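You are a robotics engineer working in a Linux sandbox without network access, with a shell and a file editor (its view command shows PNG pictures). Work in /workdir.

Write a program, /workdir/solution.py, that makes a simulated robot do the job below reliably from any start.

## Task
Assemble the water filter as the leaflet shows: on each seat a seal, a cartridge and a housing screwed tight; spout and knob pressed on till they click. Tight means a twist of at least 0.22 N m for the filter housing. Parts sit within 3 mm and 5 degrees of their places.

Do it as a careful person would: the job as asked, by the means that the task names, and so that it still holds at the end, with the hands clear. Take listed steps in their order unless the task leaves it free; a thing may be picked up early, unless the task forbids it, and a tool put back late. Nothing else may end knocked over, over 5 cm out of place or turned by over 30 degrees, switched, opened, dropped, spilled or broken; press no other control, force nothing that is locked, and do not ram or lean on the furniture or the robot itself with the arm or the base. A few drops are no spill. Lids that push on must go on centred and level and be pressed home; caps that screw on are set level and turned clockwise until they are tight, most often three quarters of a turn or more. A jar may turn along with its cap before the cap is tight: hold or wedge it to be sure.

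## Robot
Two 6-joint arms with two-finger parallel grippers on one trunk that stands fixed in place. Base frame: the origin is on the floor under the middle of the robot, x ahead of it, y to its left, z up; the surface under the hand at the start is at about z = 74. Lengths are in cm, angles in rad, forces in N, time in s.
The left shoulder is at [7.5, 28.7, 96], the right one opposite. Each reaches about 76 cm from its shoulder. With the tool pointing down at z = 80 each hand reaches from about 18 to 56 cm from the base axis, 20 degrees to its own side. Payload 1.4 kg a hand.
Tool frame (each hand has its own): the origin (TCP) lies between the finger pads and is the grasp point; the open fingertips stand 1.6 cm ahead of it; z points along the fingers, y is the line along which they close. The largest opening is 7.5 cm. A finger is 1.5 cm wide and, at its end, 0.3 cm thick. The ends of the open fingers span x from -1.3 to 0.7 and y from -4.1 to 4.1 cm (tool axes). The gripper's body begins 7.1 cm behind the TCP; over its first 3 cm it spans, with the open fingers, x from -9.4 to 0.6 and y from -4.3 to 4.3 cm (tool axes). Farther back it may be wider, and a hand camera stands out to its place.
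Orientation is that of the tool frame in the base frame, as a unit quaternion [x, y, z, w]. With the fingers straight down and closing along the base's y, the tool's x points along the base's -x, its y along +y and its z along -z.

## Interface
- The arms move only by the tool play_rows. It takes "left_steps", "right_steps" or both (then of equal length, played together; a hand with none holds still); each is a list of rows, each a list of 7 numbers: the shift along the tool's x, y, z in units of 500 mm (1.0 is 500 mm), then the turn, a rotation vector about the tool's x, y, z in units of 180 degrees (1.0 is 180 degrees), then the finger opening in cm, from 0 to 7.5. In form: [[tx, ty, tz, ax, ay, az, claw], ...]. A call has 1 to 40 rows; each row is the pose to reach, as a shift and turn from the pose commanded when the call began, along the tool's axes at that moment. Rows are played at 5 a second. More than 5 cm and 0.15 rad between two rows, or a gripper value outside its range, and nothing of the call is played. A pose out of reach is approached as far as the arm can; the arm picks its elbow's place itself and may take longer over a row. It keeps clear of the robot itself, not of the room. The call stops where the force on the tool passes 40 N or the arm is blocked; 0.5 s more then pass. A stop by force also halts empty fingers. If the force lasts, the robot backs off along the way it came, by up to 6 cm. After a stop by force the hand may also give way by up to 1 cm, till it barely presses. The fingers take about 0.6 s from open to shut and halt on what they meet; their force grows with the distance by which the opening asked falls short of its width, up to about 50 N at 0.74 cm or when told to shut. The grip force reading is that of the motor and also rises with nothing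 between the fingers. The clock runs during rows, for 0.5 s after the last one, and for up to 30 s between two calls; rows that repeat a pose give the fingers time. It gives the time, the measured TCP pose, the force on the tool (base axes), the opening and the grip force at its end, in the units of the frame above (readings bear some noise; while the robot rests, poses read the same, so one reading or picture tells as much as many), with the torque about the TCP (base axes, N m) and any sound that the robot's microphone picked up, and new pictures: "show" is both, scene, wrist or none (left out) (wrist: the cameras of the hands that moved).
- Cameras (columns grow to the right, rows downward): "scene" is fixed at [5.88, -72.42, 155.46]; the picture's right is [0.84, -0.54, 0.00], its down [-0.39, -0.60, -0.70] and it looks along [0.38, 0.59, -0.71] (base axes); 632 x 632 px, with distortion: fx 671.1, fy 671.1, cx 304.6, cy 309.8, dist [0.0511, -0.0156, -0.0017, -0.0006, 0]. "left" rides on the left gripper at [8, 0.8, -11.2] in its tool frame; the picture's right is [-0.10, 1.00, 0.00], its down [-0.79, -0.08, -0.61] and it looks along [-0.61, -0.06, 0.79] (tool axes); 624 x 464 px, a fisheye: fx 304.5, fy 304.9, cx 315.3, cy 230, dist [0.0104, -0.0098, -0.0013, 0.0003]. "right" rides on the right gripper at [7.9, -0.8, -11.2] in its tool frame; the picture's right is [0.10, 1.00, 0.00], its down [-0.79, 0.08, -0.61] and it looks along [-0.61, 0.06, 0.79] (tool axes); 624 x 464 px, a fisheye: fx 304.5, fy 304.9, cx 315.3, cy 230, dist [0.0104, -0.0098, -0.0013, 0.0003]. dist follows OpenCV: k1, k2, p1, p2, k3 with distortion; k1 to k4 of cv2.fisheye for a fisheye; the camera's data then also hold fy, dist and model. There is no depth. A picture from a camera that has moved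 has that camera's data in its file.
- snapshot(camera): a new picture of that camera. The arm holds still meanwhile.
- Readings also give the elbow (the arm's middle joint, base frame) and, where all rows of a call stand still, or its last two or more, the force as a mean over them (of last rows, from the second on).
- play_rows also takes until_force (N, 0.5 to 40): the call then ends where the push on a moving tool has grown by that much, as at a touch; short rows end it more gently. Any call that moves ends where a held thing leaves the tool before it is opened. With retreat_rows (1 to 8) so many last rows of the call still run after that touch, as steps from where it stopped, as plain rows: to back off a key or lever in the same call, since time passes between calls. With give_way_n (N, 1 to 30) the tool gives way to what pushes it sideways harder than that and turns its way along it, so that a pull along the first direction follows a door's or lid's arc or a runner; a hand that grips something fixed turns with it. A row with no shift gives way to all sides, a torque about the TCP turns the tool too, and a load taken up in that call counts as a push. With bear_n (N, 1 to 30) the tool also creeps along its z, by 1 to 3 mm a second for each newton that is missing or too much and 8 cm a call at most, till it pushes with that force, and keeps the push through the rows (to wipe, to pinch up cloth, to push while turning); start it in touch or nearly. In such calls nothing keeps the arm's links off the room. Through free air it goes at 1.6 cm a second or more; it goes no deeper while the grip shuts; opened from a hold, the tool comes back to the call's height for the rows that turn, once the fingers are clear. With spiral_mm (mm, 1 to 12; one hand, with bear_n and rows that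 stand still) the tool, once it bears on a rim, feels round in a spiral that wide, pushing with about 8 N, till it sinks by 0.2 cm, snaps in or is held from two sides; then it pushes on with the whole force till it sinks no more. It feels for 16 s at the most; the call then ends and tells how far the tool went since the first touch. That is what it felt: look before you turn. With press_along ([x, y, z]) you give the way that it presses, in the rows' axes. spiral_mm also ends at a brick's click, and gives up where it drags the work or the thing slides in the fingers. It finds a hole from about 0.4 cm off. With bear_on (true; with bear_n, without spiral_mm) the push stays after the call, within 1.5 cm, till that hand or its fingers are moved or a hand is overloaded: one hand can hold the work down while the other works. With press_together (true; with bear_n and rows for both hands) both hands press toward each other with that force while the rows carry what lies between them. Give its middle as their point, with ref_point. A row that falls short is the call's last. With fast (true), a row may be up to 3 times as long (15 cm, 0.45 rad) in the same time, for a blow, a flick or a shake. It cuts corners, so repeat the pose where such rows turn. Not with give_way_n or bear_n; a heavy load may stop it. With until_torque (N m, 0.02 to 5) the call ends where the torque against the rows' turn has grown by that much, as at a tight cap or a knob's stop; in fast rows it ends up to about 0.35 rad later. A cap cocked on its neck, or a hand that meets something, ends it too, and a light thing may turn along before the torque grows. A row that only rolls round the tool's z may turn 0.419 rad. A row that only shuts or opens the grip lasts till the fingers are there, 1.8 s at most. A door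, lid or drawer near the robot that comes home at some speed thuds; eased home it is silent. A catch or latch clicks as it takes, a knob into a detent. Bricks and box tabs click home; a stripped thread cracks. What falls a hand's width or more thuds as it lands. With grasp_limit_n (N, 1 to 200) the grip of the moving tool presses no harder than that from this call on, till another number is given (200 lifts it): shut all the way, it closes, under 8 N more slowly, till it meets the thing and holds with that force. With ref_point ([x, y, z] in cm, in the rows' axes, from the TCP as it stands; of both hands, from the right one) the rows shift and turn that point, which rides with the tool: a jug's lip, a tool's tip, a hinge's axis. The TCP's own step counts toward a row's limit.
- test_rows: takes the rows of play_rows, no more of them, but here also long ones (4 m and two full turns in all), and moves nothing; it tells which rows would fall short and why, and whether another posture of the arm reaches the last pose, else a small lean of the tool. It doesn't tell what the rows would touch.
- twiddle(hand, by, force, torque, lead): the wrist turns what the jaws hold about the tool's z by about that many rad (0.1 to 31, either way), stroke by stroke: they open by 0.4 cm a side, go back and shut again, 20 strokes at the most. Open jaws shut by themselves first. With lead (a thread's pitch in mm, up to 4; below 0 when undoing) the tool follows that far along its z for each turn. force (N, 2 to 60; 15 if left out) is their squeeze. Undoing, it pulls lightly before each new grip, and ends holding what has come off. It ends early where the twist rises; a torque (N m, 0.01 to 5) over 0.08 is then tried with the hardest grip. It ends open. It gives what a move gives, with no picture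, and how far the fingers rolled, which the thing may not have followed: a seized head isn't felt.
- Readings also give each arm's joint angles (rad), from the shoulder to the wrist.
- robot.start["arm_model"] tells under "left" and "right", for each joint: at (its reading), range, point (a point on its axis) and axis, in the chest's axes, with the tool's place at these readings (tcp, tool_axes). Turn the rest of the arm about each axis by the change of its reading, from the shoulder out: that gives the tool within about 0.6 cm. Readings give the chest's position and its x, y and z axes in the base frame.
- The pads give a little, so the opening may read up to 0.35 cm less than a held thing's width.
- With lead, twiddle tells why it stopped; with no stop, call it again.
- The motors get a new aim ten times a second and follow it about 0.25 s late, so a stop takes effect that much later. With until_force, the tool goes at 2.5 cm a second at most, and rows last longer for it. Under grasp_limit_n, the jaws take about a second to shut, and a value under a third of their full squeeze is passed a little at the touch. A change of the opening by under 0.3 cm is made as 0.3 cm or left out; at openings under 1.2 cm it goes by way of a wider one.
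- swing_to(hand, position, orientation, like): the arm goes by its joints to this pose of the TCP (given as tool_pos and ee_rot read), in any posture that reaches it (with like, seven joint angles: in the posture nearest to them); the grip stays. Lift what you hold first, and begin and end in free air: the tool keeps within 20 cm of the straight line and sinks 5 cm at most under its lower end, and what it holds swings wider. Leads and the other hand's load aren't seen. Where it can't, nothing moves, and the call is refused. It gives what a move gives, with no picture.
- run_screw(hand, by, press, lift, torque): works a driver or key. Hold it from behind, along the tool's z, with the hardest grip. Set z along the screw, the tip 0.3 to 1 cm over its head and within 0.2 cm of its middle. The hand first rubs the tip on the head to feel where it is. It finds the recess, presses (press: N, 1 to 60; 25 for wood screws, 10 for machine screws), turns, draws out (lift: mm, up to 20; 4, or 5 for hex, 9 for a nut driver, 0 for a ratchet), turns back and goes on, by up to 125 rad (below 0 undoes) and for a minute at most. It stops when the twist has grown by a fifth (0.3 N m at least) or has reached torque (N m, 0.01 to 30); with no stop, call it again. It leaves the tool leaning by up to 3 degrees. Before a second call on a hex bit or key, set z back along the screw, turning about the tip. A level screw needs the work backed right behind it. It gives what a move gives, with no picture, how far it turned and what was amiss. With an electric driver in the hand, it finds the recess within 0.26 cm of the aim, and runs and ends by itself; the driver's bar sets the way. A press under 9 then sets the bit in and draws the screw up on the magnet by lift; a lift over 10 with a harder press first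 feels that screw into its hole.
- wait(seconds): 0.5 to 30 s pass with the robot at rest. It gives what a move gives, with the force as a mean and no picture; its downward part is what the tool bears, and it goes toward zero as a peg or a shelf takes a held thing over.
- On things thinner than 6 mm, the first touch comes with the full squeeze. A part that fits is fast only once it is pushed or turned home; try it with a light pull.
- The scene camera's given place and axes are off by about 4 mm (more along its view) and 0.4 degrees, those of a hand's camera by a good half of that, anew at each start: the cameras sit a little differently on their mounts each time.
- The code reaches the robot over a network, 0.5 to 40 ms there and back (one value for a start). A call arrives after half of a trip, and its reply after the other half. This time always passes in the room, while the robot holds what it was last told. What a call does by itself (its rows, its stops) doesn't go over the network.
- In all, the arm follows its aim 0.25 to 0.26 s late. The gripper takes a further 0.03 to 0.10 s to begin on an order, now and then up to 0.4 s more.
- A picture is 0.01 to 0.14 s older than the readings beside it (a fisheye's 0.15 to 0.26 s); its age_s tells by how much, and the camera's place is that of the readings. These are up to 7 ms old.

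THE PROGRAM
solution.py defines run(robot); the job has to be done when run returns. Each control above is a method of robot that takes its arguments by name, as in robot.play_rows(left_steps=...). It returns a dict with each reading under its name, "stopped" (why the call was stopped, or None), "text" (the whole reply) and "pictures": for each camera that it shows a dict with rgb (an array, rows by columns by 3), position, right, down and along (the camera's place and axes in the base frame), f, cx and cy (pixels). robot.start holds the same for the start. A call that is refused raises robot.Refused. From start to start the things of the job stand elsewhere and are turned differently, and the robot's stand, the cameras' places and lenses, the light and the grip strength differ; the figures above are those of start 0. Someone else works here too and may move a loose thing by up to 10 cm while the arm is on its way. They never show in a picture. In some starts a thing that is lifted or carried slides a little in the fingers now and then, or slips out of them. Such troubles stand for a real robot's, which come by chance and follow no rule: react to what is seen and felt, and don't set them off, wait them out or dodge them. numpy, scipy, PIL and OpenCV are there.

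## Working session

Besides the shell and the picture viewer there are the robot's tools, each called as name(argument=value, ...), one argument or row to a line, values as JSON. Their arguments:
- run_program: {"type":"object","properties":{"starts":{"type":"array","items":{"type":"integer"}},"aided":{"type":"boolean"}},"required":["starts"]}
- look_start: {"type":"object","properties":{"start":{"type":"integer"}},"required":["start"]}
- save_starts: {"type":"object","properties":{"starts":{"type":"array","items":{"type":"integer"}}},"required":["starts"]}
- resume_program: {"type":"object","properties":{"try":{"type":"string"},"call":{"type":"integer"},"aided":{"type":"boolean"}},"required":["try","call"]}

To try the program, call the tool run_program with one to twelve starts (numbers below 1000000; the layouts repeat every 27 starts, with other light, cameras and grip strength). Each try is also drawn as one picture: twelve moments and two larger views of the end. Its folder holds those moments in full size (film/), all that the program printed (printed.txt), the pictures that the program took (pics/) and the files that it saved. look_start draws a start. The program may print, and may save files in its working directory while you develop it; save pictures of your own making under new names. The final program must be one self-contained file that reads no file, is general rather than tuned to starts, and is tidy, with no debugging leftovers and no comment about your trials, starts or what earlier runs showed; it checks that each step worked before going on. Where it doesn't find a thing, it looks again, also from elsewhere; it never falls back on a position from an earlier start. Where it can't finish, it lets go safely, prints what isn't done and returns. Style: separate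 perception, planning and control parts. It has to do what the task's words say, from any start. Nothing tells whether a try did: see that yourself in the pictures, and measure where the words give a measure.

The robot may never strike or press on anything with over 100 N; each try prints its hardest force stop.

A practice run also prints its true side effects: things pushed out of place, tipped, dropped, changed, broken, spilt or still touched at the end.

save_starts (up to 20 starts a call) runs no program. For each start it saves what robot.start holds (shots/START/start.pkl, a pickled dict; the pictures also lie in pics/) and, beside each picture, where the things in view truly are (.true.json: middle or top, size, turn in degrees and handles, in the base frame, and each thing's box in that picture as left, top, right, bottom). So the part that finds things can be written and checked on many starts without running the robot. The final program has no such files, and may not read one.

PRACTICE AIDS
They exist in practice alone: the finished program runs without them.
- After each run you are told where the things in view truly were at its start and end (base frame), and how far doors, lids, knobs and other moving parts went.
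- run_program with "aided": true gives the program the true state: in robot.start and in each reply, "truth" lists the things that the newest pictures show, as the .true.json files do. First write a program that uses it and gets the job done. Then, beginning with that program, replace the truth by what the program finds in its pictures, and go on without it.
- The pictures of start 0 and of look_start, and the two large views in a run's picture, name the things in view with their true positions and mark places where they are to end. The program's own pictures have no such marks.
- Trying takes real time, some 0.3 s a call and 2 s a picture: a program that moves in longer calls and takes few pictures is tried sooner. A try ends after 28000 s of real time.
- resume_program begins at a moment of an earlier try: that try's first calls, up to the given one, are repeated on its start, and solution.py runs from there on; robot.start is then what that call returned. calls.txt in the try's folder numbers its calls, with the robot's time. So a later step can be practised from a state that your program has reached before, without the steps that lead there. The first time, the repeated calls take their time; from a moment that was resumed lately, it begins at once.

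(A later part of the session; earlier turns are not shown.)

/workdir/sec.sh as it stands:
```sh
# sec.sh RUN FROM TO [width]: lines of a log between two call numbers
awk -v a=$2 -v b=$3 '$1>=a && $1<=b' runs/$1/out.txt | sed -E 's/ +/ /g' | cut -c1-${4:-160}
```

```bash
cd /workdir && for s in 27 28 29 30 32 34 35 37 41 43 50 53; do echo "== $s: $(grep -h '^ *[0-9]* base' runs/030_start$s/out.txt)"; grep -E "MISHAP|=====|end t" runs/030_start$s/out.txt | awk '/=====/{h=$0; next} {if(h!=""){printf "  [%s]\n", h; h=""} print}' | cut -c1-90 | sed -E 's/ +/ /g' | grep -v refused | uniq -f1 -c | head -24; done
```

```text
== 27:  12 base [54.73 -5.12 74.5] -64.0 [4, 5] lacks []
      1  [100 ===== housing on seat 2 t299 cpu15]
      1  [171 ===== housing on seat 1 t512 cpu18]
      1  [317 ===== knob t941 cpu25]
      1 335 MISHAP the knob does not go on
      1  [352 ===== spout t1054 cpu27]
      1 401 end t1210 cpu34
== 28:  12 base [52.79 -3.74 74.5] -83.3 [5, 5] lacks []
      1  [121 ===== housing on seat 2 t364 cpu17]
      1  [197 ===== housing on seat 1 t586 cpu19]
      1  [346 ===== spout t1044 cpu24]
      1 373 MISHAP the spout has left its site
      6 373 MISHAP no spout was found within reach
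      1 374 end t1146 cpu37
== 29:  12 base [42.99 -4.12 74.5] -90.9 [3, 5] lacks []
      1  [148 ===== housing on seat 1 t460 cpu19]
      2 151 MISHAP the right arm stopped: out of reach
      1  [266 ===== knob t853 cpu29]
      1 285 MISHAP the knob has left its site
      6 285 MISHAP no knob was found within reach
      1  [285 ===== spout t918 cpu32]
      1 287 MISHAP there is no room for the hand
      9 292 MISHAP there is no place to leave the spout
      1 293 end t954 cpu44
== 30:  12 base [64.89 -0.53 74.5] 97.3 [5, 3] lacks []
      1  [365 ===== knob t1060 cpu25]
      7 413 MISHAP the knob is not to be seen on its site
      1  [587 ===== spout t1779 cpu47]
      1 605 MISHAP the spout does not go on
      1 624 MISHAP the spout has left its site
      5 624 MISHAP no spout was found within reach
      1 625 end t1933 cpu57
== 32:  12 base [58.19 -0.56 74.5] -90.6 [5, 5] lacks []
      1  [126 ===== housing on seat 2 t383 cpu17]
      1  [225 ===== housing on seat 1 t674 cpu25]
      1  [301 ===== housing on seat 3 t904 cpu31]
      1  [420 ===== spout t1250 cpu36]
      2 448 MISHAP the spout does not go on
      1 474 MISHAP the right arm stopped: stopped in row 5 (right hand): the held thing left the t
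      1 506 end t1549 cpu45
== 34:  12 base [56.75 12.14 74.5] -89.4 [5, 4] lacks []
      1  [ 51 ===== white cartridge t157 cpu12]
      7  51 MISHAP no white cartridge was found within reach
      1  [ 65 ===== black cartridge t197 cpu15]
      1  67 MISHAP the black cartridge is not where it was
      1  [ 80 ===== housing on seat 2 t243 cpu16]
      1  93 MISHAP the right arm stopped: stopped in row 13 (right hand): the force on the tool p
      1  [222 ===== knob t684 cpu27]
      7 222 MISHAP no knob was found within reach
      1  [222 ===== spout t684 cpu29]
      1 228 MISHAP the right hand missed its grip
      1 279 end t866 cpu35
== 35:  12 base [60.97 0.24 74.5] 86.6 [4, 4] lacks []
      1  [ 51 ===== seal on seat 2 t162 cpu13]
      1 104 MISHAP the seal sits badly
      6 104 MISHAP no seal was found within reach
      1  [149 ===== housing on seat 3 t460 cpu20]
      1  [229 ===== housing on seat 1 t698 cpu24]
      1  [329 ===== spout t1002 cpu30]
      3 334 MISHAP something is in the way of the right hand
      1 395 end t1206 cpu38
== 37:  12 base [52.71 2.82 74.5] -82.1 [5, 5] lacks []
      1  15 MISHAP a pose is beyond the right arm's reach
      1  [217 ===== housing on seat 3 t681 cpu19]
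      1  [363 ===== spout t1069 cpu24]
      1 366 MISHAP a pose is beyond the right arm's reach
      9 373 MISHAP there is no place to leave the spout
      1 374 end t1113 cpu37
== 41:  12 base [41.2 0.24 74.5] -89.7 [4, 4] lacks []
      1  [ 37 ===== seal on seat 2 t114 cpu11]
      1  42 MISHAP the left hand missed its grip
      1  [130 ===== white cartridge t383 cpu16]
      3 132 MISHAP the white cartridge is not where it was
      1  [338 ===== spout t1096 cpu31]
      1 377 end t1220 cpu34
== 43:  12 base [46.78 6.29 74.5] -88.7 [5, 4] lacks []
      1  [ 88 ===== white cartridge t259 cpu15]
      1  90 MISHAP the white cartridge is not where it was
      1  [103 ===== housing on seat 2 t305 cpu16]
      1 133 MISHAP the housing sits badly
      1  [311 ===== spout t974 cpu26]
      1 361 end t1133 cpu31
== 50:  12 base [57.92 -3.31 74.5] 88.5 [4, 5] lacks []
      1  [157 ===== housing on seat 3 t485 cpu19]
      1  [329 ===== spout t994 cpu26]
      3 333 MISHAP the spout has moved
      1 374 end t1143 cpu34
== 53:  12 base [42.05 5.18 74.5] -89.8 [4, 3] lacks []
      1  [282 ===== spout t948 cpu38]
      1 284 MISHAP a pose is beyond the right arm's reach
      9 289 MISHAP there is no place to leave the spout
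      1 290 end t985 cpu50
```

```bash
cd /workdir && sh sec.sh 030_start28 346 380 170; echo; sh sec.sh 030_start32 420 510 170
```

```text
346 ===== spout t1044 cpu24
346 plan_leg right 5.3 [36. -60. 74.91] lean18 o2.4 -> [48.52 -38.88 76.] lean18 
348 pick_up t1051
348 follow spout [0.16 -0.41 0.18] 0.91/0.87 
349 follow spout [0.05 0.13 0.06] 0.82/0.81 
351 shut w0.76 of 0.78 
352 fit_held [0.06 -0.03 -0.09] 0.0 0.82/0.44 w0.76 
352 plan_leg right 5.3 [36.11 -60.08 79.16] lean20 o2.4 -> [48.56 -38.97 75.94] lean18 
353 fit_held [0.08 0.01 0.1] 0.0 0.82/0.45 w0.76 
353 set_down t1067
354 fit_held [-0.09 0.03 0.18] 0.0 0.90/0.45 w0.76 
355 let_go lag [0.11 -0.09 0.52]
357 plan_leg right 2.1 [46. -36. 74.91] lean31 o2.4 -> site lean62 
358 pick_up t1084
358 follow spout [0.23 0.28 -0.14] 0.84/0.88 
359 follow spout [-0.13 -0.08 -0.13] 0.80/0.72 
361 shut w0.79 of 0.78 
362 fit_held [-0. 0.01 -0.07] 0.0 0.64/0.31 w0.79 
362 plan_leg right 2.1 [45.95 -35.74 78.37] lean30 o2.4 -> site lean61 
363 fit_held [-0.05 -0.02 0.05] 0.0 0.61/0.31 w0.79 
363 sight_base [0.09 0.1 0.08] 0.2 0.97/0.70 0.95/0.52 held at [12.33 -9.18 12.12] tilt [3. 30.] | T [10.37 -4.71 10.7] tilt 34 yaw 173 
363 sight_base [0.09 0.1 0.08] 0.2 0.97/0.70 0.95/0.52 held at [12.33 -9.18 12.12] tilt [3. 30.] | T [10.37 -4.71 10.7] tilt 34 yaw 173 
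363 put_on t1102
364 fit_held [-0.11 -0.11 -0.31] 11.5 0.61/0.35 0.69/0.33 0.61/0.35 w0.79 
364 fit_held [0.01 -0.01 -0.04] 0.0 0.63/0.34 w0.79 
364 sight_base [-0.05 -0.02 -0.1] 0.1 0.96/0.09 held at [13.34 0.54 7.61] tilt [2. 12.] | T [11.05 2.76 6.9] tilt 1 yaw 171 
365 fit_held [0.07 -0.01 -0.05] 0.0 0.70/0.34 w0.79 
365 sight_base [-0.02 -0. -0.07] 0.1 1.00/0.03 held at [13.47 2.27 6.09] tilt [-0. -0.] | T [10.88 2.97 5.7] tilt 11 yaw 171 
366 let_go lag [0.3 0.13 0.62]
368 -- press_home t1115
368 plan_stroke left want -169 13.3 lean75 10 deg 3.0 
368 plan_stroke right want -169 3.1 lean63 80 deg 3.0 
370 sight_base [0.07 0.24 -0.09] 0.5 0.77/0.46 0.92/0.57 0.77/0.46 
370 fit_seated NONE 0.23/0.87 0.24/0.84 0.23/0.87 | T [8.74 -1.12 -4.1] tilt 95 yaw 176 
371 sight_base [0.04 -0.04 0.02] 0.4 0.97/0.43 0.93/0.33 
371 fit_seated NONE 0.15/0.66 0.15/0.73 0.19/0.84 | T [8.74 -1.12 -4.1] tilt 95 yaw 176 
372 sight_base [0.04 -0.17 -0.06] 0.2 0.84/0.20 0.91/0.26 0.83/0.20 
372 fit_seated NONE 0.10/0.82 0.06/0.76 0.08/0.81 | T [8.74 -1.12 -4.1] tilt 95 yaw 176 
372 search spout
373 add spout [97.84 -63.14 74.78] | T [52.9 -12.9 78.4] tilt 95 yaw 93 
373 review CHANGED [] 
373 MISHAP the spout has left its site
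373 plan_leg none 
373 plan_rescue spout none 
373 plan_leg none 
373 plan_rescue spout none 
373 MISHAP no spout was found within reach
373 plan_leg none 
373 plan_rescue spout none 
373 plan_leg none 
373 plan_rescue spout none 
373 MISHAP no spout was found within reach
373 plan_leg none 
373 plan_rescue spout none 
373 plan_leg none 
373 plan_rescue spout none 
373 MISHAP no spout was found within reach
373 plan_leg none 
373 plan_rescue spout none 
373 plan_leg none 
373 plan_rescue spout none 
373 MISHAP no spout was found within reach
373 plan_leg none 
373 plan_rescue spout none 
373 plan_leg none 
373 plan_rescue spout none 
373 MISHAP no spout was found within reach
373 plan_leg none 
373 plan_rescue spout none 
373 plan_leg none 
373 plan_rescue spout none 
373 MISHAP no spout was found within reach
374 end t1146 cpu37

420 ===== spout t1250 cpu36
420 plan_leg right 5.3 [50.55 -44.3 74.94] lean19 o2.4 -> [41.48 -31.12 76.] lean18 
422 pick_up t1256
422 follow spout [-0.28 -0.04 0.01] 0.86/0.90 
423 follow spout [-0.08 0.1 0.02] 0.79/0.74 
425 shut w0.76 of 0.78 
426 fit_held [-0.03 -0.01 -0.05] 0.0 0.76/0.42 w0.76 
426 plan_leg right 5.3 [49.89 -44.06 78.54] lean20 o2.4 -> [41.46 -31.13 75.95] lean18 
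427 fit_held [0.16 -0.02 0.03] 0.0 0.63/0.43 w0.76 
427 set_down t1274
428 fit_held [0.08 0. -0.04] 0.0 0.45/0.43 0.46/0.47 0.60/0.48 w0.76 
429 let_go lag [0.28 0.01 0.61]
431 plan_leg right 2.1 [44. -34. 74.91] lean31 o2.4 -> site lean62 
432 pick_up t1290
432 follow spout [0.19 -0.41 -0.08] 0.82/0.91 
433 follow spout [-0.16 0.18 -0.28] 0.88/0.74 
435 shut w0.79 of 0.78 
436 fit_held [0.21 -0.03 -0.04] 0.0 0.82/0.31 w0.79 
436 plan_leg right 2.1 [43.79 -34.18 78.53] lean29 o2.4 -> site lean62 
437 fit_held [-0.04 0.04 -0.08] 0.0 0.79/0.31 w0.79 
437 sight_base [-0.04 -0.05 0.11] 0.3 0.97/0.69 0.98/0.51 held at [13.58 -9.09 12.27] tilt [-0. 30.] | T [11.1 -4.7 10.7] tilt 35 yaw 179 
437 sight_base [-0.04 -0.05 0.11] 0.3 0.97/0.69 0.98/0.51 held at [13.58 -9.09 12.27] tilt [-0. 30.] | T [11.1 -4.7 10.7] tilt 35 yaw 179 
437 put_on t1308
438 fit_held [0.09 -0. -0.02] 0.0 0.67/0.34 0.48/0.28 0.69/0.36 w0.79 
438 fit_held [0.01 -0. -0.02] 0.0 0.52/0.33 0.48/0.28 0.69/0.36 w0.79 
438 sight_base [-0.03 0.06 -0.11] 0.0 0.96/0.09 held at [13.6 2.16 7.09] tilt [-0. 0.] | T [11.2 3. 6.8] tilt 3 yaw 168 
439 fit_held [-0.05 -0.03 0.02] 0.0 0.61/0.31 w0.79 
439 sight_base [-0.01 -0.05 -0.01] 0.1 0.97/0.10 held at [13.52 2.3 6.01] tilt [-0. 0.] | T [11.1 3.1 5.7] tilt 3 yaw 168 
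441 slide 24 lag [0.26 -0.12 0.26] F [0.8 0.9 -1.5] 
443 slide 24 lag [0.26 -0.07 0.64] F [-0.6 1.1 0.1] 
445 slide 24 lag [0.25 -0.11 0.65] F [0.2 1. 0.6] 
447 slide 24 lag [0.23 -0.05 0.62] F [-0.9 0.1 0.8] 
448 MISHAP the spout does not go on
449 plan_leg right 2.1 [60.77 -11.67 88.47] lean61 o2.4 -> site lean62 
450 fit_held [0. 0.04 -0.1] 0.0 0.75/0.31 w0.79 
450 sight_base [0.01 -0.14 0.1] 0.4 0.97/0.69 0.95/0.51 held at [13.48 -9.31 12.22] tilt [-0. 30.] | T [11. -4.9 10.6] tilt 37 yaw -180 
450 sight_base [0.01 -0.14 0.1] 0.4 0.97/0.69 0.95/0.51 held at [13.48 -9.31 12.22] tilt [-0. 30.] | T [11. -4.9 10.6] tilt 37 yaw -180 
450 put_on t1360
451 fit_held [0.02 0.07 -0.02] 0.0 0.71/0.35 0.58/0.40 0.65/0.29 w0.79 
451 fit_held [-0.03 0.02 0.06] 0.0 0.71/0.31 w0.79 
451 sight_base [-0.03 0.11 -0.13] 0.0 0.96/0.09 held at [13.63 2.31 7.12] tilt [-0. 0.] | T [11.4 3.3 6.7] tilt 9 yaw 170 
452 fit_held [-0.03 0.01 0.17] 0.0 0.71/0.31 w0.79 
452 sight_base [0.02 0.01 0.01] 0.0 1.00/0.10 held at [13.51 2.4 6.17] tilt [0. -0.] | T [11.2 3.2 5.8] tilt 8 yaw 170 
454 slide 24 lag [0.46 0.01 0.6] F [0. 0.2 0.1] 
456 slide 24 lag [0.53 -0.01 0.6] F [0.7 0. -0.3] 
458 slide 24 lag [0.47 -0.08 0.61] F [-2.1 1.2 1.9] 
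460 slide 24 lag [0.39 0.03 0.63] F [0.7 0.6 -0.9] 
461 MISHAP the spout does not go on
462 plan_leg right 5.7 [60.93 -11.65 88.63] lean61 o2.4 -> [37.14 -28.3 75.79] lean31 
463 fit_held [0.03 -0.03 0.17] 0.0 0.68/0.31 w0.79 
463 sight_base [-0.02 -0.1 0.08] 0.4 0.96/0.78 0.98/0.57 held at [19.02 -28.89 13.2] tilt [25. 44.] | T [20.4 -21.5 9.1] tilt 71 yaw 150 
463 set_down t1414
464 fit_held [-0.03 0.06 -0.05] 0.0 0.76/0.33 0.72/0.36 0.67/0.34 w0.79 
465 let_go lag [0.13 0.13 0.93]
468 plan_leg right 2.1 [40. -28. 74.91] lean31 o2.4 -> site lean62 
469 pick_up t1430
469 follow spout [0.16 0.46 -0.08] 0.86/0.93 
470 follow spout [-0.16 -0.2 -0.24] 0.85/0.73 
472 shut w0.79 of 0.78 
473 fit_held [0.09 -0.03 -0.06] 0.0 0.81/0.30 w0.79 
473 plan_leg right 2.1 [39.93 -27.79 78.49] lean32 o2.4 -> site lean62 
474 !! stopped in row 5 (right hand): the held thing left the tool; the commanded pose is now the thud 
474 MISHAP the right arm stopped: stopped in row 5 (right hand): the held thing left the tool; the commanded pose is now the measured one
474 search spout
475 add spout [34.77 -28.71 74.76] | T [34.9 -28. 74.4] tilt 90 yaw -141 
475 review CHANGED [] 
475 plan_leg right 1.2 [34.77 -28.71 74.76] lean35 o2.4 -> site lean62 
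477 pick_up t1451
477 follow spout [-0.27 0.13 0.2] 0.87/0.92 
478 follow spout [-0.11 0.19 -0.38] 0.89/0.72 
480 shut w0.79 of 0.78 
481 fit_held [-0.09 0.02 -0.34] 0.0 0.63/0.30 w0.79 
481 plan_leg right 1.2 [34.4 -28.64 78.54] lean30 o2.4 -> site lean62 
482 fit_held [-0.05 0.02 0.03] 0.0 0.70/0.30 w0.79 
482 sight_base [-0.06 -0.07 -0.07] 0.2 0.98/0.24 0.98/0.19 held at [12.08 -3.9 11.43] tilt [50. 15.] | T [19.9 -3.5 4.6] tilt 64 yaw -58 
482 put_on t1468
483 fit_held [0.06 -0.04 0.16] 0.0 0.63/0.30 w0.79 
483 fit_held [-0.02 -0.02 0.06] 0.0 0.63/0.30 w0.79 
483 sight_base [-0.04 0.17 0.1] 0.2 0.97/0.13 held at [13.57 2.46 6.85] tilt [0. -0.] | T [16. 3. 6.4] tilt 2 yaw 2 
484 fit_held [-0.01 0.01 -0.01] 0.0 0.56/0.36 0.72/0.28 0.60/0.28 w0.79 
484 sight_base [-0.02 -0.06 0.01] 0.1 1.00/0.15 held at [13.61 2.15 5.79] tilt [-0. 0.] | T [16. 2.7 5.4] tilt 2 yaw 2 
485 fit_held [-0.01 -0.02 0.05] 0.0 0.64/0.28 0.71/0.39 0.81/0.30 w0.79 
485 sight_base [0.06 -0.11 -0.02] 0.1 0.98/0.14 held at [13.37 2.47 6.35] tilt [0. -1.] | T [15.8 2.9 5.9] tilt 3 yaw 2 
486 fit_held [-0.04 -0.05 0.18] 0.0 0.70/0.30 0.59/0.36 0.76/0.43 w0.79 
486 sight_base [-0.02 0.08 0.] 0.0 1.00/0.15 held at [13.61 2.39 5.93] tilt [-0. 0.] | T [16. 2.7 5.6] tilt 2 yaw 2 
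488 slide 24 lag [0. -0.12 -0.04] F [1.6 0.4 -1.4] 
490 slide 24 lag [0.13 -0.14 0.7] F [-1.5 0. 2.3] 
492 slide 24 lag [0.04 -0.11 0.56] F [-1.2 0.8 0.4] 
493 let_go lag [0.03 0.03 0.83]
495 -- press_home t1516
495 plan_stroke left want 0 0.7 lean75 0 deg 3.0 
495 plan_stroke right want 0 0.1 lean63 0 deg 3.0 
497 sight_base [-0.06 -0.03 -0.] 0.3 0.97/0.62 0.99/0.46 
497 fit_seated [0. 0. 3.92] tilt [-0. 0.] yaw 0 0.71/0.87 0.71/0.88 0.68/0.88 | T [16. 2.4 3.8] tilt 0 yaw 2 
497 plan_stroke right want 0 0.1 lean63 0 deg 3.0 
497 begin_stroke t1521
498 sight_base [-0.03 -0.04 0.05] 0.1 0.91/0.23 
500 shut w0.79 of 0.78 
502 press 22 N clicks 1 
503 !! stopped in row 20 (right hand): the arm was blocked; the commanded pose is now the measure snap 
503 press 28 N clicks 2 
503 let_go lag [0. 0. 0.]
506 end t1549 cpu45
```

```bash
cd /workdir && for s in 27 30 34 35 41 43 50; do echo "== $s"; awk '/===== spout/{f=1} f' runs/030_start$s/out.txt | grep -vE "plan_stroke|follow|add |plan_leg none|plan_rescue|sight_base [^h]*$" | sed -E 's/ +/ /g; s/sight_base.*held at/held/' | awk '/put_on/{f=1} f' | cut -c1-130 | head -28; done; cat dev/pic.py
```

```text
== 27
360 put_on t1081
361 fit_held [0.01 -0.02 -0.04] 0.0 0.53/0.34 0.57/0.34 0.53/0.37 w0.80 
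361 fit_held [0. -0.01 -0.01] 0.0 0.60/0.34 0.53/0.34 0.57/0.34 w0.80 
361 held [13.58 2.31 7.13] tilt [-0. -0.] | T [10.96 2.77 7.1] tilt 6 yaw 170 
362 fit_held [-0.6 -0.04 0.82] 0.6 0.58/0.35 0.61/0.42 0.58/0.35 w0.80 
362 held [13.76 3.29 6.51] tilt [-0. -1.] | T [10.87 2.82 6.1] tilt 6 yaw 170 
363 fit_held [0.04 0.02 0.01] 0.0 0.56/0.30 0.61/0.26 0.71/0.27 w0.80 
363 held [13.62 2.17 5.93] tilt [0. 0.] | T [10.69 1.79 5.6] tilt 5 yaw 170 
364 fit_held [-0.02 -0. 0.01] 0.0 0.64/0.28 0.63/0.38 0.58/0.27 w0.80 
364 held [13.44 2.35 6.29] tilt [0. -0.] | T [10.55 1.97 5.9] tilt 5 yaw 170 
366 slide 24 lag [0.08 -0.11 -0.] F [0.1 -0.1 -0.7] 
367 let_go lag [0.41 0.04 0.74]
369 -- press_home t1111
371 fit_seated [-0.04 0. 3.81] tilt [-0. -0.] yaw 170 0.63/0.88 0.66/0.83 0.57/0.86 | T [11.01 2.64 3.8] tilt 0 yaw 170 
371 begin_stroke t1117
374 shut w0.80 of 0.78 
375 let_go lag [0.1 -0.09 -0.06]
378 fit_seated [0.02 0.01 3.7] tilt [0. 0.] yaw 115 0.68/0.73 0.67/0.74 0.74/0.81 | T [12.45 4.37 3.8] tilt 0 yaw 114 
378 begin_stroke t1138
381 shut w0.80 of 0.78 
382 let_go lag [0.15 -0.04 0.1]
385 fit_seated [0.03 0.04 3.98] tilt [0. 0.] yaw 60 0.67/0.96 0.64/0.97 0.65/0.96 | T [14.78 4.31 3.8] tilt 0 yaw 59 
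385 begin_stroke t1159
388 shut w0.80 of 0.78 
389 let_go lag [-0.03 -0.06 -0.14]
392 fit_seated [0.01 0.01 3.73] tilt [-0. -0.] yaw 5 0.71/0.76 0.65/0.84 0.71/0.76 | T [16.01 2.33 3.8] tilt 0 yaw 4 
392 begin_stroke t1179
395 shut w0.80 of 0.78 
== 30
594 put_on t1801
595 fit_held [0.02 0.07 0.04] 0.0 0.70/0.26 w0.78 
595 fit_held [0.01 0.03 0.] 0.0 0.65/0.26 w0.78 
595 held [13.43 2.3 6.75] tilt [0. -0.] | T [15.96 2.75 6.7] tilt 2 yaw 13 
596 fit_held [0.07 0.03 -0.12] 0.0 0.74/0.26 w0.78 
596 held [13.51 2.41 6.04] tilt [0. 0.] | T [15.96 2.75 6.] tilt 3 yaw 13 
598 slide 24 lag [0.28 0.11 0.66] F [1.8 0.9 -0.1] 
600 slide 24 lag [0.33 0.09 0.64] F [1.4 0.9 0.3] 
602 slide 24 lag [0.37 0.17 0.67] F [2.4 2. 0.9] 
604 slide 24 lag [0.42 0.31 0.64] F [3.5 2.8 -1.2] 
605 MISHAP the spout does not go on
606 plan_leg right 1.2 [59.8 15.07 88.79] lean62 o2.4 -> site lean62 
607 fit_held [-0.05 -0.04 0.01] 0.0 0.65/0.26 w0.78 
607 held [8.53 11.26 13.5] tilt [-46. -29.] | T [3.56 5.99 10.] tilt 70 yaw -35 
607 put_on t1857
608 fit_held [0.01 0.03 -0.12] 0.0 0.74/0.26 w0.78 
608 fit_held [0.03 0.01 -0.19] 0.0 0.91/0.26 w0.78 
609 fit_held [0.09 0.01 -0.06] 0.0 0.87/0.26 w0.78 
609 held [13.34 2.39 5.42] tilt [0. -0.] | T [16. 2.24 5.3] tilt 1 yaw 13 
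610 fit_held [-0.03 0.01 0.01] 0.0 0.87/0.26 w0.78 
610 held [13.55 2.22 6.34] tilt [-0. -0.] | T [16.09 2.13 6.2] tilt 1 yaw 13 
611 fit_held [0.02 -0.01 0.02] 0.0 0.83/0.26 w0.78 
611 held [13.36 2.22 5.97] tilt [0. -0.] | T [15.89 2.16 5.9] tilt 1 yaw 13 
613 slide 24 lag [0.3 0.24 0.65] F [2.1 2.4 -0.3] 
615 slide 24 lag [0.79 0.39 0.85] F [2.8 2.7 -2.1] 
616 let_go lag [0.11 -0.02 0.27]
618 -- press_home t1896
621 fit_seated NONE 0.29/0.90 0.30/0.91 0.30/0.91 | T [16.63 -9.02 -4.4] tilt 114 yaw -132 
== 34
246 put_on t761
247 fit_held [-0.04 -0.01 0.07] 0.0 0.59/0.36 0.42/0.29 0.59/0.36 w0.78 
247 fit_held [-0.01 -0. 0.04] 0.0 0.56/0.36 0.59/0.36 0.61/0.37 w0.78 
247 held [13.73 2.38 7.04] tilt [-0. 0.] | T [11.35 2.78 7.] tilt 3 yaw 173 
248 fit_held [0.1 -0.07 0.08] 0.0 0.44/0.30 0.66/0.36 0.56/0.40 w0.78 
248 held [13.5 2.41 6.13] tilt [-0. -0.] | T [11.05 2.69 6.2] tilt 2 yaw 173 
250 slide 24 lag [-0.02 0.01 -0.17] F [2.1 1.7 -0.7] 
251 let_go lag [0.03 0.05 0.37]
253 -- press_home t783
255 fit_seated [0.03 0.04 3.77] tilt [0. 0.] yaw 170 0.65/0.86 0.73/0.83 0.62/0.82 | T [11.04 2.29 3.8] tilt 0 yaw 175 
255 begin_stroke t790
258 shut w0.81 of 0.78 
259 let_go lag [0.02 -0.13 0.26]
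262 fit_seated [0.02 0.05 3.68] tilt [0. 0.] yaw 80 0.67/1.00 0.64/0.99 0.62/1.00 | T [13.68 4.64 3.8] tilt 0 yaw 85 
262 begin_stroke t812
265 shut w0.81 of 0.78 
266 let_go lag [-0.06 -0.11 -0.13]
271 fit_seated [0. -0. 3.87] tilt [0. 0.] yaw 0 0.56/1.00 0.58/1.00 0.56/1.00 | T [16.04 2.3 3.8] tilt 0 yaw 4 
271 begin_stroke t840
274 shut w0.78 of 0.78 
276 !! snap 
276 press 22 N clicks 1 
276 let_go lag [-0.05 0.07 -0.15]
279 end t866 cpu35
== 35
365 put_on t1110
366 fit_held [0.03 0.02 -0.02] 0.0 0.70/0.26 w0.78 
366 fit_held [-0. 0. -0.01] 0.0 0.74/0.26 w0.78 
366 held [13.38 2.06 7.63] tilt [-0. 0.] | T [15.75 2.68 7.6] tilt 2 yaw 22 
367 fit_held [0.03 -0. 0.02] 0.0 0.65/0.26 w0.78 
367 held [13.37 2.37 5.59] tilt [0. -0.] | T [15.73 2.97 5.6] tilt 2 yaw 22 
368 fit_held [-0.02 0. -0.01] 0.0 0.78/0.26 w0.78 
368 held [13.75 2.36 6.31] tilt [-0. 0.] | T [16.03 3.1 6.3] tilt 2 yaw 22 
369 fit_held [0.02 0. -0.04] 0.0 0.74/0.26 w0.78 
369 held [13.42 2.24 6.08] tilt [0. -0.] | T [15.74 2.87 6.1] tilt 2 yaw 22 
371 slide 24 lag [0.09 0.08 0.59] F [-1.2 -1.1 0.6] 
373 slide 24 lag [0.03 0.05 -0.32] F [3.3 2.9 -0.8] 
374 let_go lag [0.03 0.05 0.48]
376 -- press_home t1148
379 fit_seated [0.01 -0.01 3.68] tilt [0. -0.] yaw 20 0.56/0.80 0.56/0.81 0.54/0.82 | T [15.71 3.27 3.8] tilt 0 yaw 22 
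379 begin_stroke t1158
382 shut w0.78 of 0.78 
383 let_go lag [0.18 -0.13 0.1]
386 fit_seated [-0. -0. 3.69] tilt [-0. 0.] yaw 0 0.78/0.83 0.77/0.79 0.76/0.76 | T [15.97 2.39 3.8] tilt 0 yaw 4 
386 begin_stroke t1176
389 shut w0.78 of 0.78 
391 press 22 N clicks 1 
392 !! snap 
392 press 28 N clicks 2 
392 let_go lag [0.07 0.03 -0.2]
395 end t1206 cpu38
== 41
345 put_on t1121
346 fit_held [-0. -0.03 0.16] 0.0 0.58/0.37 0.67/0.30 0.66/0.33 w0.80 
346 fit_held [-0.01 -0.01 0.06] 0.0 0.63/0.34 w0.80 
346 held [13.81 2.3 6.99] tilt [-0. 0.] | T [11.16 2.21 6.9] tilt 1 yaw 171 
347 fit_held [-0. -0. -0.01] 0.0 0.61/0.35 w0.80 
347 held [13.37 2.33 6.23] tilt [0. -0.] | T [10.87 2.11 6.1] tilt 1 yaw 171 
348 let_go lag [0.26 0. 0.46]
350 -- press_home t1134
352 fit_seated [-0.01 0.02 3.8] tilt [-0. 0.] yaw 170 0.61/0.80 0.54/0.81 0.67/1.00 | T [11.06 2.61 3.8] tilt 0 yaw 171 
352 begin_stroke t1141
355 shut w0.80 of 0.78 
356 let_go lag [0.08 0.2 0.13]
359 fit_seated [0. -0.02 3.84] tilt [-0. -0.] yaw 70 0.60/0.75 0.63/0.75 0.63/0.75 | T [14.32 4.57 3.8] tilt 0 yaw 72 
359 begin_stroke t1164
362 shut w0.80 of 0.78 
363 let_go lag [0.06 -0. 0.23]
368 fit_seated [-0. -0.01 4.08] tilt [-0. 0.] yaw 0 0.62/0.77 0.67/0.78 0.67/0.78 | T [16.06 2.4 3.8] tilt 0 yaw 2 
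368 begin_stroke t1190
371 shut w0.80 of 0.78 
373 press 22 N clicks 0 
374 !! snap 
374 press 28 N clicks 1 
374 let_go lag [-0.02 -0.02 -0.3]
377 end t1220 cpu34
== 43
328 put_on t1032
329 fit_held [0.01 0. -0.02] 0.0 0.64/0.28 0.74/0.35 0.73/0.37 w0.80 
329 fit_held [0. 0. -0.] 0.0 0.64/0.31 0.70/0.37 0.65/0.35 w0.80 
329 held [13.56 2.26 7.19] tilt [-0. 0.] | T [11.15 2.69 6.9] tilt 1 yaw 173 
330 fit_held [0.02 0. -0.03] 0.0 0.61/0.31 w0.80 
330 held [13.4 2.35 6.] tilt [0. -0.] | T [11.05 2.69 5.7] tilt 1 yaw 173 
332 slide 24 lag [-0.07 0.08 0.19] F [0.5 0.7 0.1] 
333 let_go lag [-0.04 0.02 0.52]
335 -- press_home t1055
337 fit_seated [0. -0.02 3.89] tilt [-0. -0.] yaw 170 0.58/0.77 0.61/0.78 0.65/0.78 | T [11.05 2.49 3.8] tilt 0 yaw 173 
337 begin_stroke t1061
340 shut w0.80 of 0.78 
341 let_go lag [0. 0.08 0.21]
344 fit_seated [-0.01 -0.03 3.94] tilt [-0. -0.] yaw 70 0.67/0.89 0.60/0.81 0.67/0.77 | T [14.18 4.64 3.8] tilt 0 yaw 75 
344 begin_stroke t1083
347 shut w0.80 of 0.78 
348 let_go lag [-0.06 0.03 0.04]
353 fit_seated [0. -0.02 3.98] tilt [-0. 0.] yaw 0 0.64/0.84 0.62/0.82 0.58/0.93 | T [16.04 2.4 3.8] tilt 0 yaw 6 
353 begin_stroke t1109
356 shut w0.80 of 0.78 
358 !! snap 
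358 press 22 N clicks 1 
358 let_go lag [0.04 0.04 -0.19]
361 end t1133 cpu31
== 50
355 put_on t1085
356 fit_held [0.05 0.03 0.03] 0.0 0.67/0.30 0.57/0.26 0.65/0.38 w0.78 
356 fit_held [0.01 0. -0.01] 0.0 0.67/0.30 w0.78 
356 held [13.76 2.62 6.89] tilt [-1. -0.] | T [16.16 2.2 7.] tilt 5 yaw 2 
357 fit_held [-0.04 0.01 0.01] 0.0 0.63/0.30 w0.78 
357 held [13.38 2.36 6.13] tilt [0. -0.] | T [15.87 2.09 6.1] tilt 5 yaw 2 
359 slide 24 lag [0.21 -0.18 0.18] F [0. 0.1 -0.8] 
360 let_go lag [0.08 0.07 0.56]
362 -- press_home t1107
364 fit_seated [-0. 0. 3.71] tilt [-0. 0.] yaw 0 0.65/0.88 0.66/0.88 0.63/0.88 | T [15.96 2.3 3.8] tilt 0 yaw 2 
364 begin_stroke t1112
367 shut w0.78 of 0.78 
369 press 22 N clicks 1 
370 !! stopped in row 20 (left hand): the arm was blocked; the commanded pose is now the measured 
370 press 28 N clicks 1 
371 !! stopped in row 11 (left hand): the arm was blocked; the commanded pose is now the measured snap 
371 press 34 N clicks 2 
371 let_go lag [0. 0. 0.]
374 end t1143 cpu34
# pic.py RUN N N N ...: montage of recorded pictures (rotated upright)
import sys,cv2,glob,numpy as np
r=sys.argv[1];ims=[]
for n in sys.argv[2:]:
    if ':' in n: r,n=n.split(':')
    I=cv2.imread(glob.glob('/workdir/runs/%s/c%03d_*.png'%(r,int(n)))[0]);I=cv2.resize(I,(624,464));cv2.putText(I,n,(5,20),0,.7,(0,255,255),2);ims.append(I)
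c=2 if len(ims) in(2,4) else min(3,len(ims))
while len(ims)%c: ims.append(ims[0]*0)
I=np.vstack([np.hstack(ims[i:i+c]) for i in range(0,len(ims),c)]);cv2.imwrite('/workdir/v/a.png',I if c<3 else cv2.resize(I,None,fx=.75,fy=.75,interpolation=cv2.INTER_AREA))
```

```bash
cd /workdir && python3 dev/pic.py 030_start32 439 452 030_start30:596 030_start28:365
```

```text
(no output)
```

View /workdir/v/a.png

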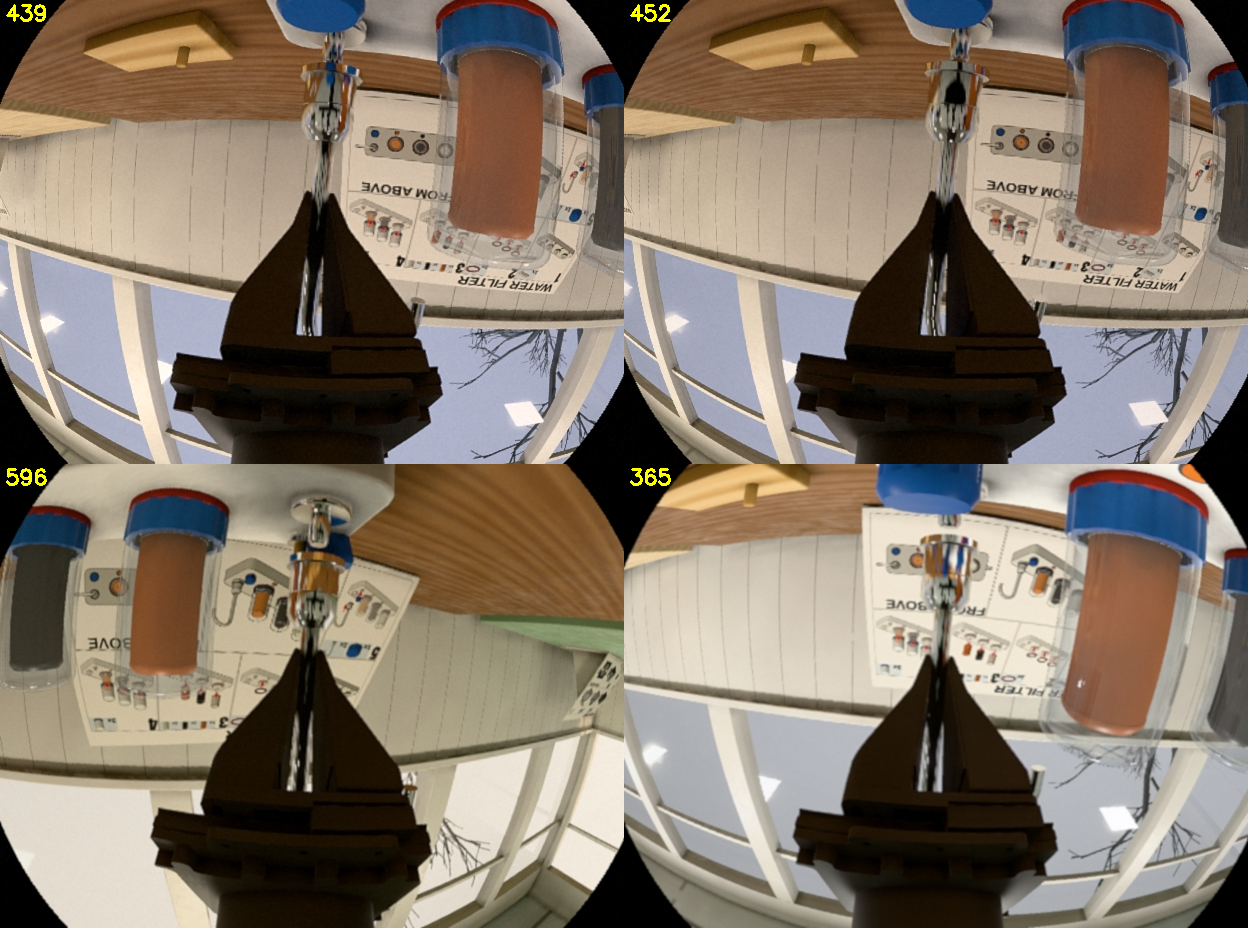

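```bash
cd /workdir && python3 dev/pic.py 030_start43:337 030_start43:344 030_start43:353 030_start34:271 030_start35:386 030_start50:364; cat src/d1*; cat dev/pc.py dev/t15.py
```

```text
# ======================================================================================
# Perception: pictures, edges and the fitting of poses
# ======================================================================================

def box_corners(*spans):
    return np.array(list(itertools.product(*spans)), float)


def gripper_hulls(hand, opening):
    """Convex pieces, in the tool's frame, that cover the gripper as its camera sees it."""
    tip, kink = box_corners((-0.7, 0.65), (0, 0.35), (1.65,)), box_corners((-2.8, 0.7), (0, 0.9), (-1.1,))
    waist, root = box_corners((-5.4, 0.8), (0, 2.3), (-4.3,)), box_corners((-9, 1.2), (0, 2.45), (-5.6, -7.2))
    finger = [np.vstack([tip, kink]), np.vstack([kink, waist]), np.vstack([waist, root])]
    hulls = [(piece + opening / 2 * Y) * [1, side, 1] for piece in finger for side in (1, -1)]
    rack = box_corners((0, 0.9), (hand * (opening / 2 - 3.6), hand * (opening / 2 + 2)), (-6.2, -7.3))
    return hulls + [rack, box_corners((-9, 0.6), (-4.6, 4.6), (-7, -10)), box_corners((-8, -1), (-3.2, 3.2), (-9, -16))]


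class View:
    """A picture, the pose of the camera that took it and the part of it that the robot leaves free."""

    def __init__(self, picture, camera, gain=1.0, gripper=(), arms=()):
        self.rgb, self.camera, self.gain = picture["rgb"], camera, np.float32(gain)
        self.f, self.lens = picture["f"], np.array(picture["dist"], float)
        self.matrix = np.array([[picture["f"], 0, picture["cx"]], [0, picture["fy"], picture["cy"]], [0, 0, 1]])
        self.side = self.joints = self.tool = None      # of the arm that carries the camera
        self.fisheye = picture["model"] == "fisheye"
        self.free = np.zeros(self.rgb.shape[:2], np.uint8)
        cv2.circle(self.free, (int(picture["cx"]), int(picture["cy"])), int(1.04 * self.f), 255, -1)
        self.cover([between_corners(hull) for hull in gripper] + [solid.surface(0) for solid in arms])
        self.free = cv2.erode(self.free, np.ones((5, 5), np.uint8), borderValue=0)

    @property
    def eye(self):
        return self.camera[:3, 3]

    def pixels(self, points):
        """Where points that are given in the camera's frame show."""
        x, y, z, k = points[..., 0], points[..., 1], points[..., 2], self.lens
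        if self.fisheye:
            r = np.hypot(x, y) + 1e-9
            t = np.minimum(np.arctan2(r, z), 1.5)
            s = t * t
            scale = t * (1 + s * (k[0] + s * (k[1] + s * (k[2] + s * k[3])))) / r
            x, y = x * scale, y * scale
        else:
            x, y = x / z, y / z
            s = x * x + y * y
            scale = 1 + s * (k[0] + s * (k[1] + s * k[4]))
            x, y = (x * scale + 2 * k[2] * x * y + k[3] * (s + 2 * x * x),
                    y * scale + k[2] * (s + 2 * y * y) + 2 * k[3] * x * y)
        return np.stack([x, y], -1) * np.diag(self.matrix)[:2] + self.matrix[:2, 2]

    def project(self, points):
        return self.pixels((points - self.eye) @ self.camera[:3, :3])

    def silhouette(self, hulls):
        """The pixels that convex pieces cover."""
        mask = np.zeros(self.rgb.shape[:2], np.uint8)
        for hull in hulls:
            points = (hull - self.eye) @ self.camera[:3, :3]
            points = points[points[:, 2] > (0.1 if self.fisheye else 0.6) * norm(points)]
            if len(points) > 2:
                cv2.fillConvexPoly(mask, cv2.convexHull(np.round(self.pixels(points)).astype(np.int32)), 1)
        return mask > 0

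    def cover(self, hulls):
        self.free[self.silhouette(hulls)] = 0

    def colours(self):
        """The colour classes that each free pixel belongs to."""
        rgb = cv2.GaussianBlur(self.rgb, (0, 0), 0.8) * self.gain + 4
        warm, yellow, green = np.log(rgb[..., 0] / rgb[..., 1]), np.log(rgb[..., 1] / rgb[..., 2]), rgb[..., 1]
        black = green < 34
        wood = ~black & (abs(warm - 0.33) < 0.19) & (abs(yellow - 0.55) < 0.42) & (warm + yellow > 0.38)
        blue = ~black & (warm + yellow < -0.55)
        grey = ~blue & (warm + yellow < 0.38)
        red = ~black & (warm > 0.56) & (yellow < warm + 0.25)
        classes = {SEEN: True, WOOD: wood, FOREIGN: ~wood, TIMBER: wood & (green > 135) & (warm < 0.33), RED: red,
                   ORANGE: ~black & ~red & (warm > 0.48) & (yellow > 1.0), BLUE: blue, BLACK: black,
                   PALE: grey & (green > 85), GREY: grey}
        return sum(flag * np.uint16(mask) for flag, mask in classes.items()) * (self.free > 0)

    def sample(self, image, pixels):
        grid = pixels.reshape(-1, pixels.shape[-2], 2).astype(np.float32)
        values = cv2.remap(image, grid, None, cv2.INTER_LINEAR)
        return values.reshape(pixels.shape[:-1] + image.shape[2:])

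    def shows(self, points):
        ahead = (points - self.eye) @ self.camera[:3, 2] > 0
        return ahead & (self.sample(self.free, self.project(points)) > 250)

    def rank(self, outline, poses, reach):
        """How well a model's outline parts inside from outside at each of many poses (-1 to 1)."""
        soft = cv2.GaussianBlur(self.rgb, (0, 0), reach / 2.5)
        table = outline.table
        scores = []
        for batch in np.array_split(inv(self.camera) @ poses, 1 + len(poses) * len(table) // 50000):
            points, turn = apply(batch, outline.points), np.swapaxes(batch[:, :3, :3], 1, 2)
            normal = np.cross(outline.tangents @ turn, points)
            normal = unit(normal) * (np.sign(dot(normal, outline.outward @ turn)) * norm(points))[..., None]
            pixels = self.pixels(np.array([points + s * reach / self.f * normal for s in (-1, 1)]))
            inside, outside = self.sample(soft, pixels).astype(np.float32)
            step = np.clip(dot(inside - outside, table[:, :3] * self.gain) / (6 * table[:, 4]), -1, 1)
            step = np.where(table[:, 3] > 0, step, abs(step))
            scores.append((step * (self.sample(self.free, pixels).min(0) > 250)).mean(1))
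        return np.concatenate(scores)

    def find_edges(self, outline, width):
        """Seeks each point's edge up to `width` pixels across the outline.

        Gives which points are in view, which were found, and the normals of the planes through
        the eye in which they were found.
        """
        rays = outline.points - self.eye
        pixel = norm(rays)[:, None] / self.f
        normal = unit(np.cross(outline.tangents, rays))
        normal *= np.sign(dot(normal, outline.outward))[:, None]
        steps = np.arange(-width - 2, width + 2.01, 0.5)
        lines = outline.points[:, None] + (normal * pixel)[:, None] * steps[:, None]
        pixels = self.project(np.array([lines + k * (outline.tangents * pixel)[:, None] for k in (-1, 0, 1)]))
        table = outline.table
        signal = dot(self.sample(self.rgb, pixels).mean(0), table[:, None, :3] * self.gain)
        slope = -2 * gaussian_filter1d(signal, 1.5, axis=1, order=1, mode="nearest")
        free = self.sample(self.free, pixels[1]) > 250
        slope = np.where(table[:, 3:4] > 0, slope, abs(slope))
        rows = np.arange(len(rays))
        i = 4 + np.argmax((slope * free * np.exp(-0.35 * (steps / width) ** 2))[:, 4:-4], 1)
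        for _ in range(2):
            i = np.clip(i + (slope[rows, i + 1] > slope[rows, i]) - (slope[rows, i - 1] > slope[rows, i]),
                        2, len(steps) - 3)
        a, b, c = slope[rows, i - 1], slope[rows, i], slope[rows, i + 1]
        offset = steps[i] + 0.5 * np.clip(0.5 * (a - c) / np.minimum(a - 2 * b + c, -1e-6), -1, 1)
        planes = unit(np.cross(outline.tangents, rays + normal * pixel * offset[:, None]))
        return free[:, len(steps) // 2], free[rows, i] & (b > table[:, 4]) & (b >= a) & (b >= c), planes


def between_corners(corners):
    """Corners of a convex piece and points between them, since a fisheye bends straight lines."""
    a, b = np.triu_indices(len(corners), 1)
    return np.vstack([corners] + [corners[a] * t + corners[b] * (1 - t) for t in (0.25, 0.5, 0.75)])


@dataclass
class Fit:
    pose: np.ndarray
    support: float           # share of the outline in view that lies on an edge
    in_view: float           # share of the outline that is in view
    information: np.ndarray


def fit_pose(view, outline_of, guess, spread, widths, frame, blockers=(), start=None):
    """Draws a model's outline onto the edges in a view.

    The pose may turn about and shift along the axes of `frame` by some `spread` from the guess. Points
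    of the outline that lie behind one of the `blockers` are left out. The search sets out from `start`.
    """
    prior = np.diag(1 / np.asarray(spread, float) ** 2)
    local, eye = inv(frame) @ guess, apply(inv(frame), view.eye)
    T = guess if start is None else start
    step = inv(frame) @ T @ inv(local)
    x = np.r_[rotvec(step[:3, :3]), step[:3, 3]]
    for width in widths:
        model = outline_of(apply(inv(T), view.eye))
        outline = model.moved(T)
        visible, found, planes = view.find_edges(outline, width)
        visible &= ~hidden(outline.points, view.eye, blockers)
        found &= visible
        points, planes = model.points[found], planes[found] @ frame[:3, :3]
        scales = (view.f / norm(outline.points - view.eye) / outline.table[:, 5])[found]
        for _ in range(4):
            P = apply(pose(rot(x[:3]), x[3:]) @ local, points)
            miss = dot(planes, P - eye) * scales
            J = np.c_[np.cross(P - x[3:], planes), planes] * scales[:, None]
            weighted = J.T / (1 + (miss / max(width / 3, 0.7)) ** 2) ** 2 / max(width / 3, 1) ** 2
            information = weighted @ J + prior
            x = x - np.linalg.solve(information, weighted @ miss + prior @ x)
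        T = frame @ pose(rot(x[:3]), x[3:]) @ local
    return Fit(T, (abs(miss) < 1).sum() / max(visible.sum(), 8), visible.mean(), information)


def best_fit(view, outline_of, starts, spread, frame, blockers):
    """The best of the fits that set out from several poses."""
    fit = partial(fit_pose, view, outline_of, spread=spread, frame=frame, blockers=blockers)
    rough = sorted((fit(T, widths=(9, 5)) for T in starts), key=lambda fit: fit.support)
    return max((fit(each.pose, widths=(4, 3, 2)) for each in rough[-3:]), key=lambda fit: fit.support)


def hidden(points, eye, solids):
    """Which points lie behind a solid."""
    if not len(solids):
        return np.zeros(len(points), bool)
    along = np.linspace(0.12, 1, 22)[:, None] ** 2 * 0.8
    return clearance(points[:, None] + along * (eye - points)[:, None], 0, solids, 0).min(1) < -0.08


def variations(guess, frame, spans, steps):
    """Poses on a grid of turns about, and shifts along, the axes of a frame."""
    axes = [np.linspace(-span, span, 2 * round(span / step) + 1) if span else [0] for span, step in zip(spans, steps)]
    x = np.stack(np.meshgrid(*axes), -1).reshape(-1, 6)
    return frame @ pose(rot(x[:, :3]), x[:, 3:]) @ inv(frame) @ guess


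def best_of(view, outline_of, guess, poses, reach):
    scores = view.rank(outline_of(apply(inv(guess), view.eye)), poses, reach)
    return poses[np.argmax(scores)], scores.max()
# loader for recorded perception calls: for d in percepts(runs,name): d.world,d.view,d.args,d.result,d.truth,d.base (base pose seen in that view)
exec(open('/workdir/dev/an3.py').read())
from types import SimpleNamespace as NS
KINDS={k.name:k for k in (*INVENTORY,BASE)}
def percepts(runs,name,kind=None,only=None):
    for run in sorted(glob.glob('/workdir/runs/'+runs)):
        if not os.path.exists(run+'/percepts.pkl'): continue
        f=open(run+'/percepts.pkl','rb');L=[]
        while 1:
            try: L.append(pickle.load(f))
            except Exception: break
        bases={d['n']:d['result'] for d in L if d['name']=='sight_base'};seen=set()
        for d in L:
            if d['name']!=name or only and d['n'] not in only: continue
            w=World();w.things=[Thing(KINDS[n],p,s) for n,p,s in d['things']];w.base=w.things[0];args=[];th=None
            for a in d['args']:
                if isinstance(a,tuple) and a[0]=='T': th=a=w.things[a[1]]
                elif isinstance(a,tuple): th=w.things[a[2]];a=Site(*[r for r in SITES if r[0]==a[1]][0],th)
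                args.append(a)
            if kind and kind not in th.kind.name or (d['n'],id(th) if name=='follow' else 0) in seen: continue
            seen.add((d['n'],0))
            v=View.__new__(View);vars(v).update(d['view']);v.free=cv2.imdecode(d['free'],0)
            v.rgb=np.ascontiguousarray(cv2.imread(run+'/c%03d_%s.png'%(d['n'],v.side or 'scene'))[:,:,::-1])
            if name=='fit_held': th.pose=v.tool@d['result']
            b=[x for x in d['truth'] if 'filter base' in x['name']]
            B=pose(rz(b[0]['yaw']*DEG),b[0]['centre'][:2]+[74.5])@pose(p=X) if b else None
            yield NS(run=os.path.basename(run),n=d['n'],world=w,view=v,args=args,thing=th,result=d['result'],truth=d['truth'],base=bases.get(d['n']),B=B,t=th and truth_of(d['truth'],th),opening=d['opening'])
exec(open('/workdir/dev/pc.py').read())
kind=sys.argv[1];runs=sys.argv[2] if len(sys.argv)>2 else '027*'
_f=fit_pose;L=[]
def fit_pose(*a,**k):
    r=_f(*a,**k);L.append(r);return r
def show(r,site): return 'None' if r is None else '%s t%s y%d'%(r[:3,3]-site.spot*[1,1,0],np.degrees(r[:2,2]).round(),np.degrees(heading(r[:3,0])))
for d in percepts(runs,'fit_seated',kind):
    site,base=d.args;w=d.world;v=d.view;k=site.kind
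    if not d.t or d.B is None: continue
    tz=apply(inv(d.B),d.t['centre'])-k.centre[2]*Z-site.spot*[1,1,0];L.clear()
    r=fit_seated(w,v,site,base)
    print(d.run[9:],d.n,'true',tz,'tilt',d.t['tilt'],'yaw %d'%np.degrees(wrap(d.t['yaw']*DEG-heading(d.B[:3,0]))) if k is SPOUT else '','old',show(d.result,site),'new',show(r,site),'%.2f %.2f'%(L[0].support,max(f.support for f in L[-3:])))
```

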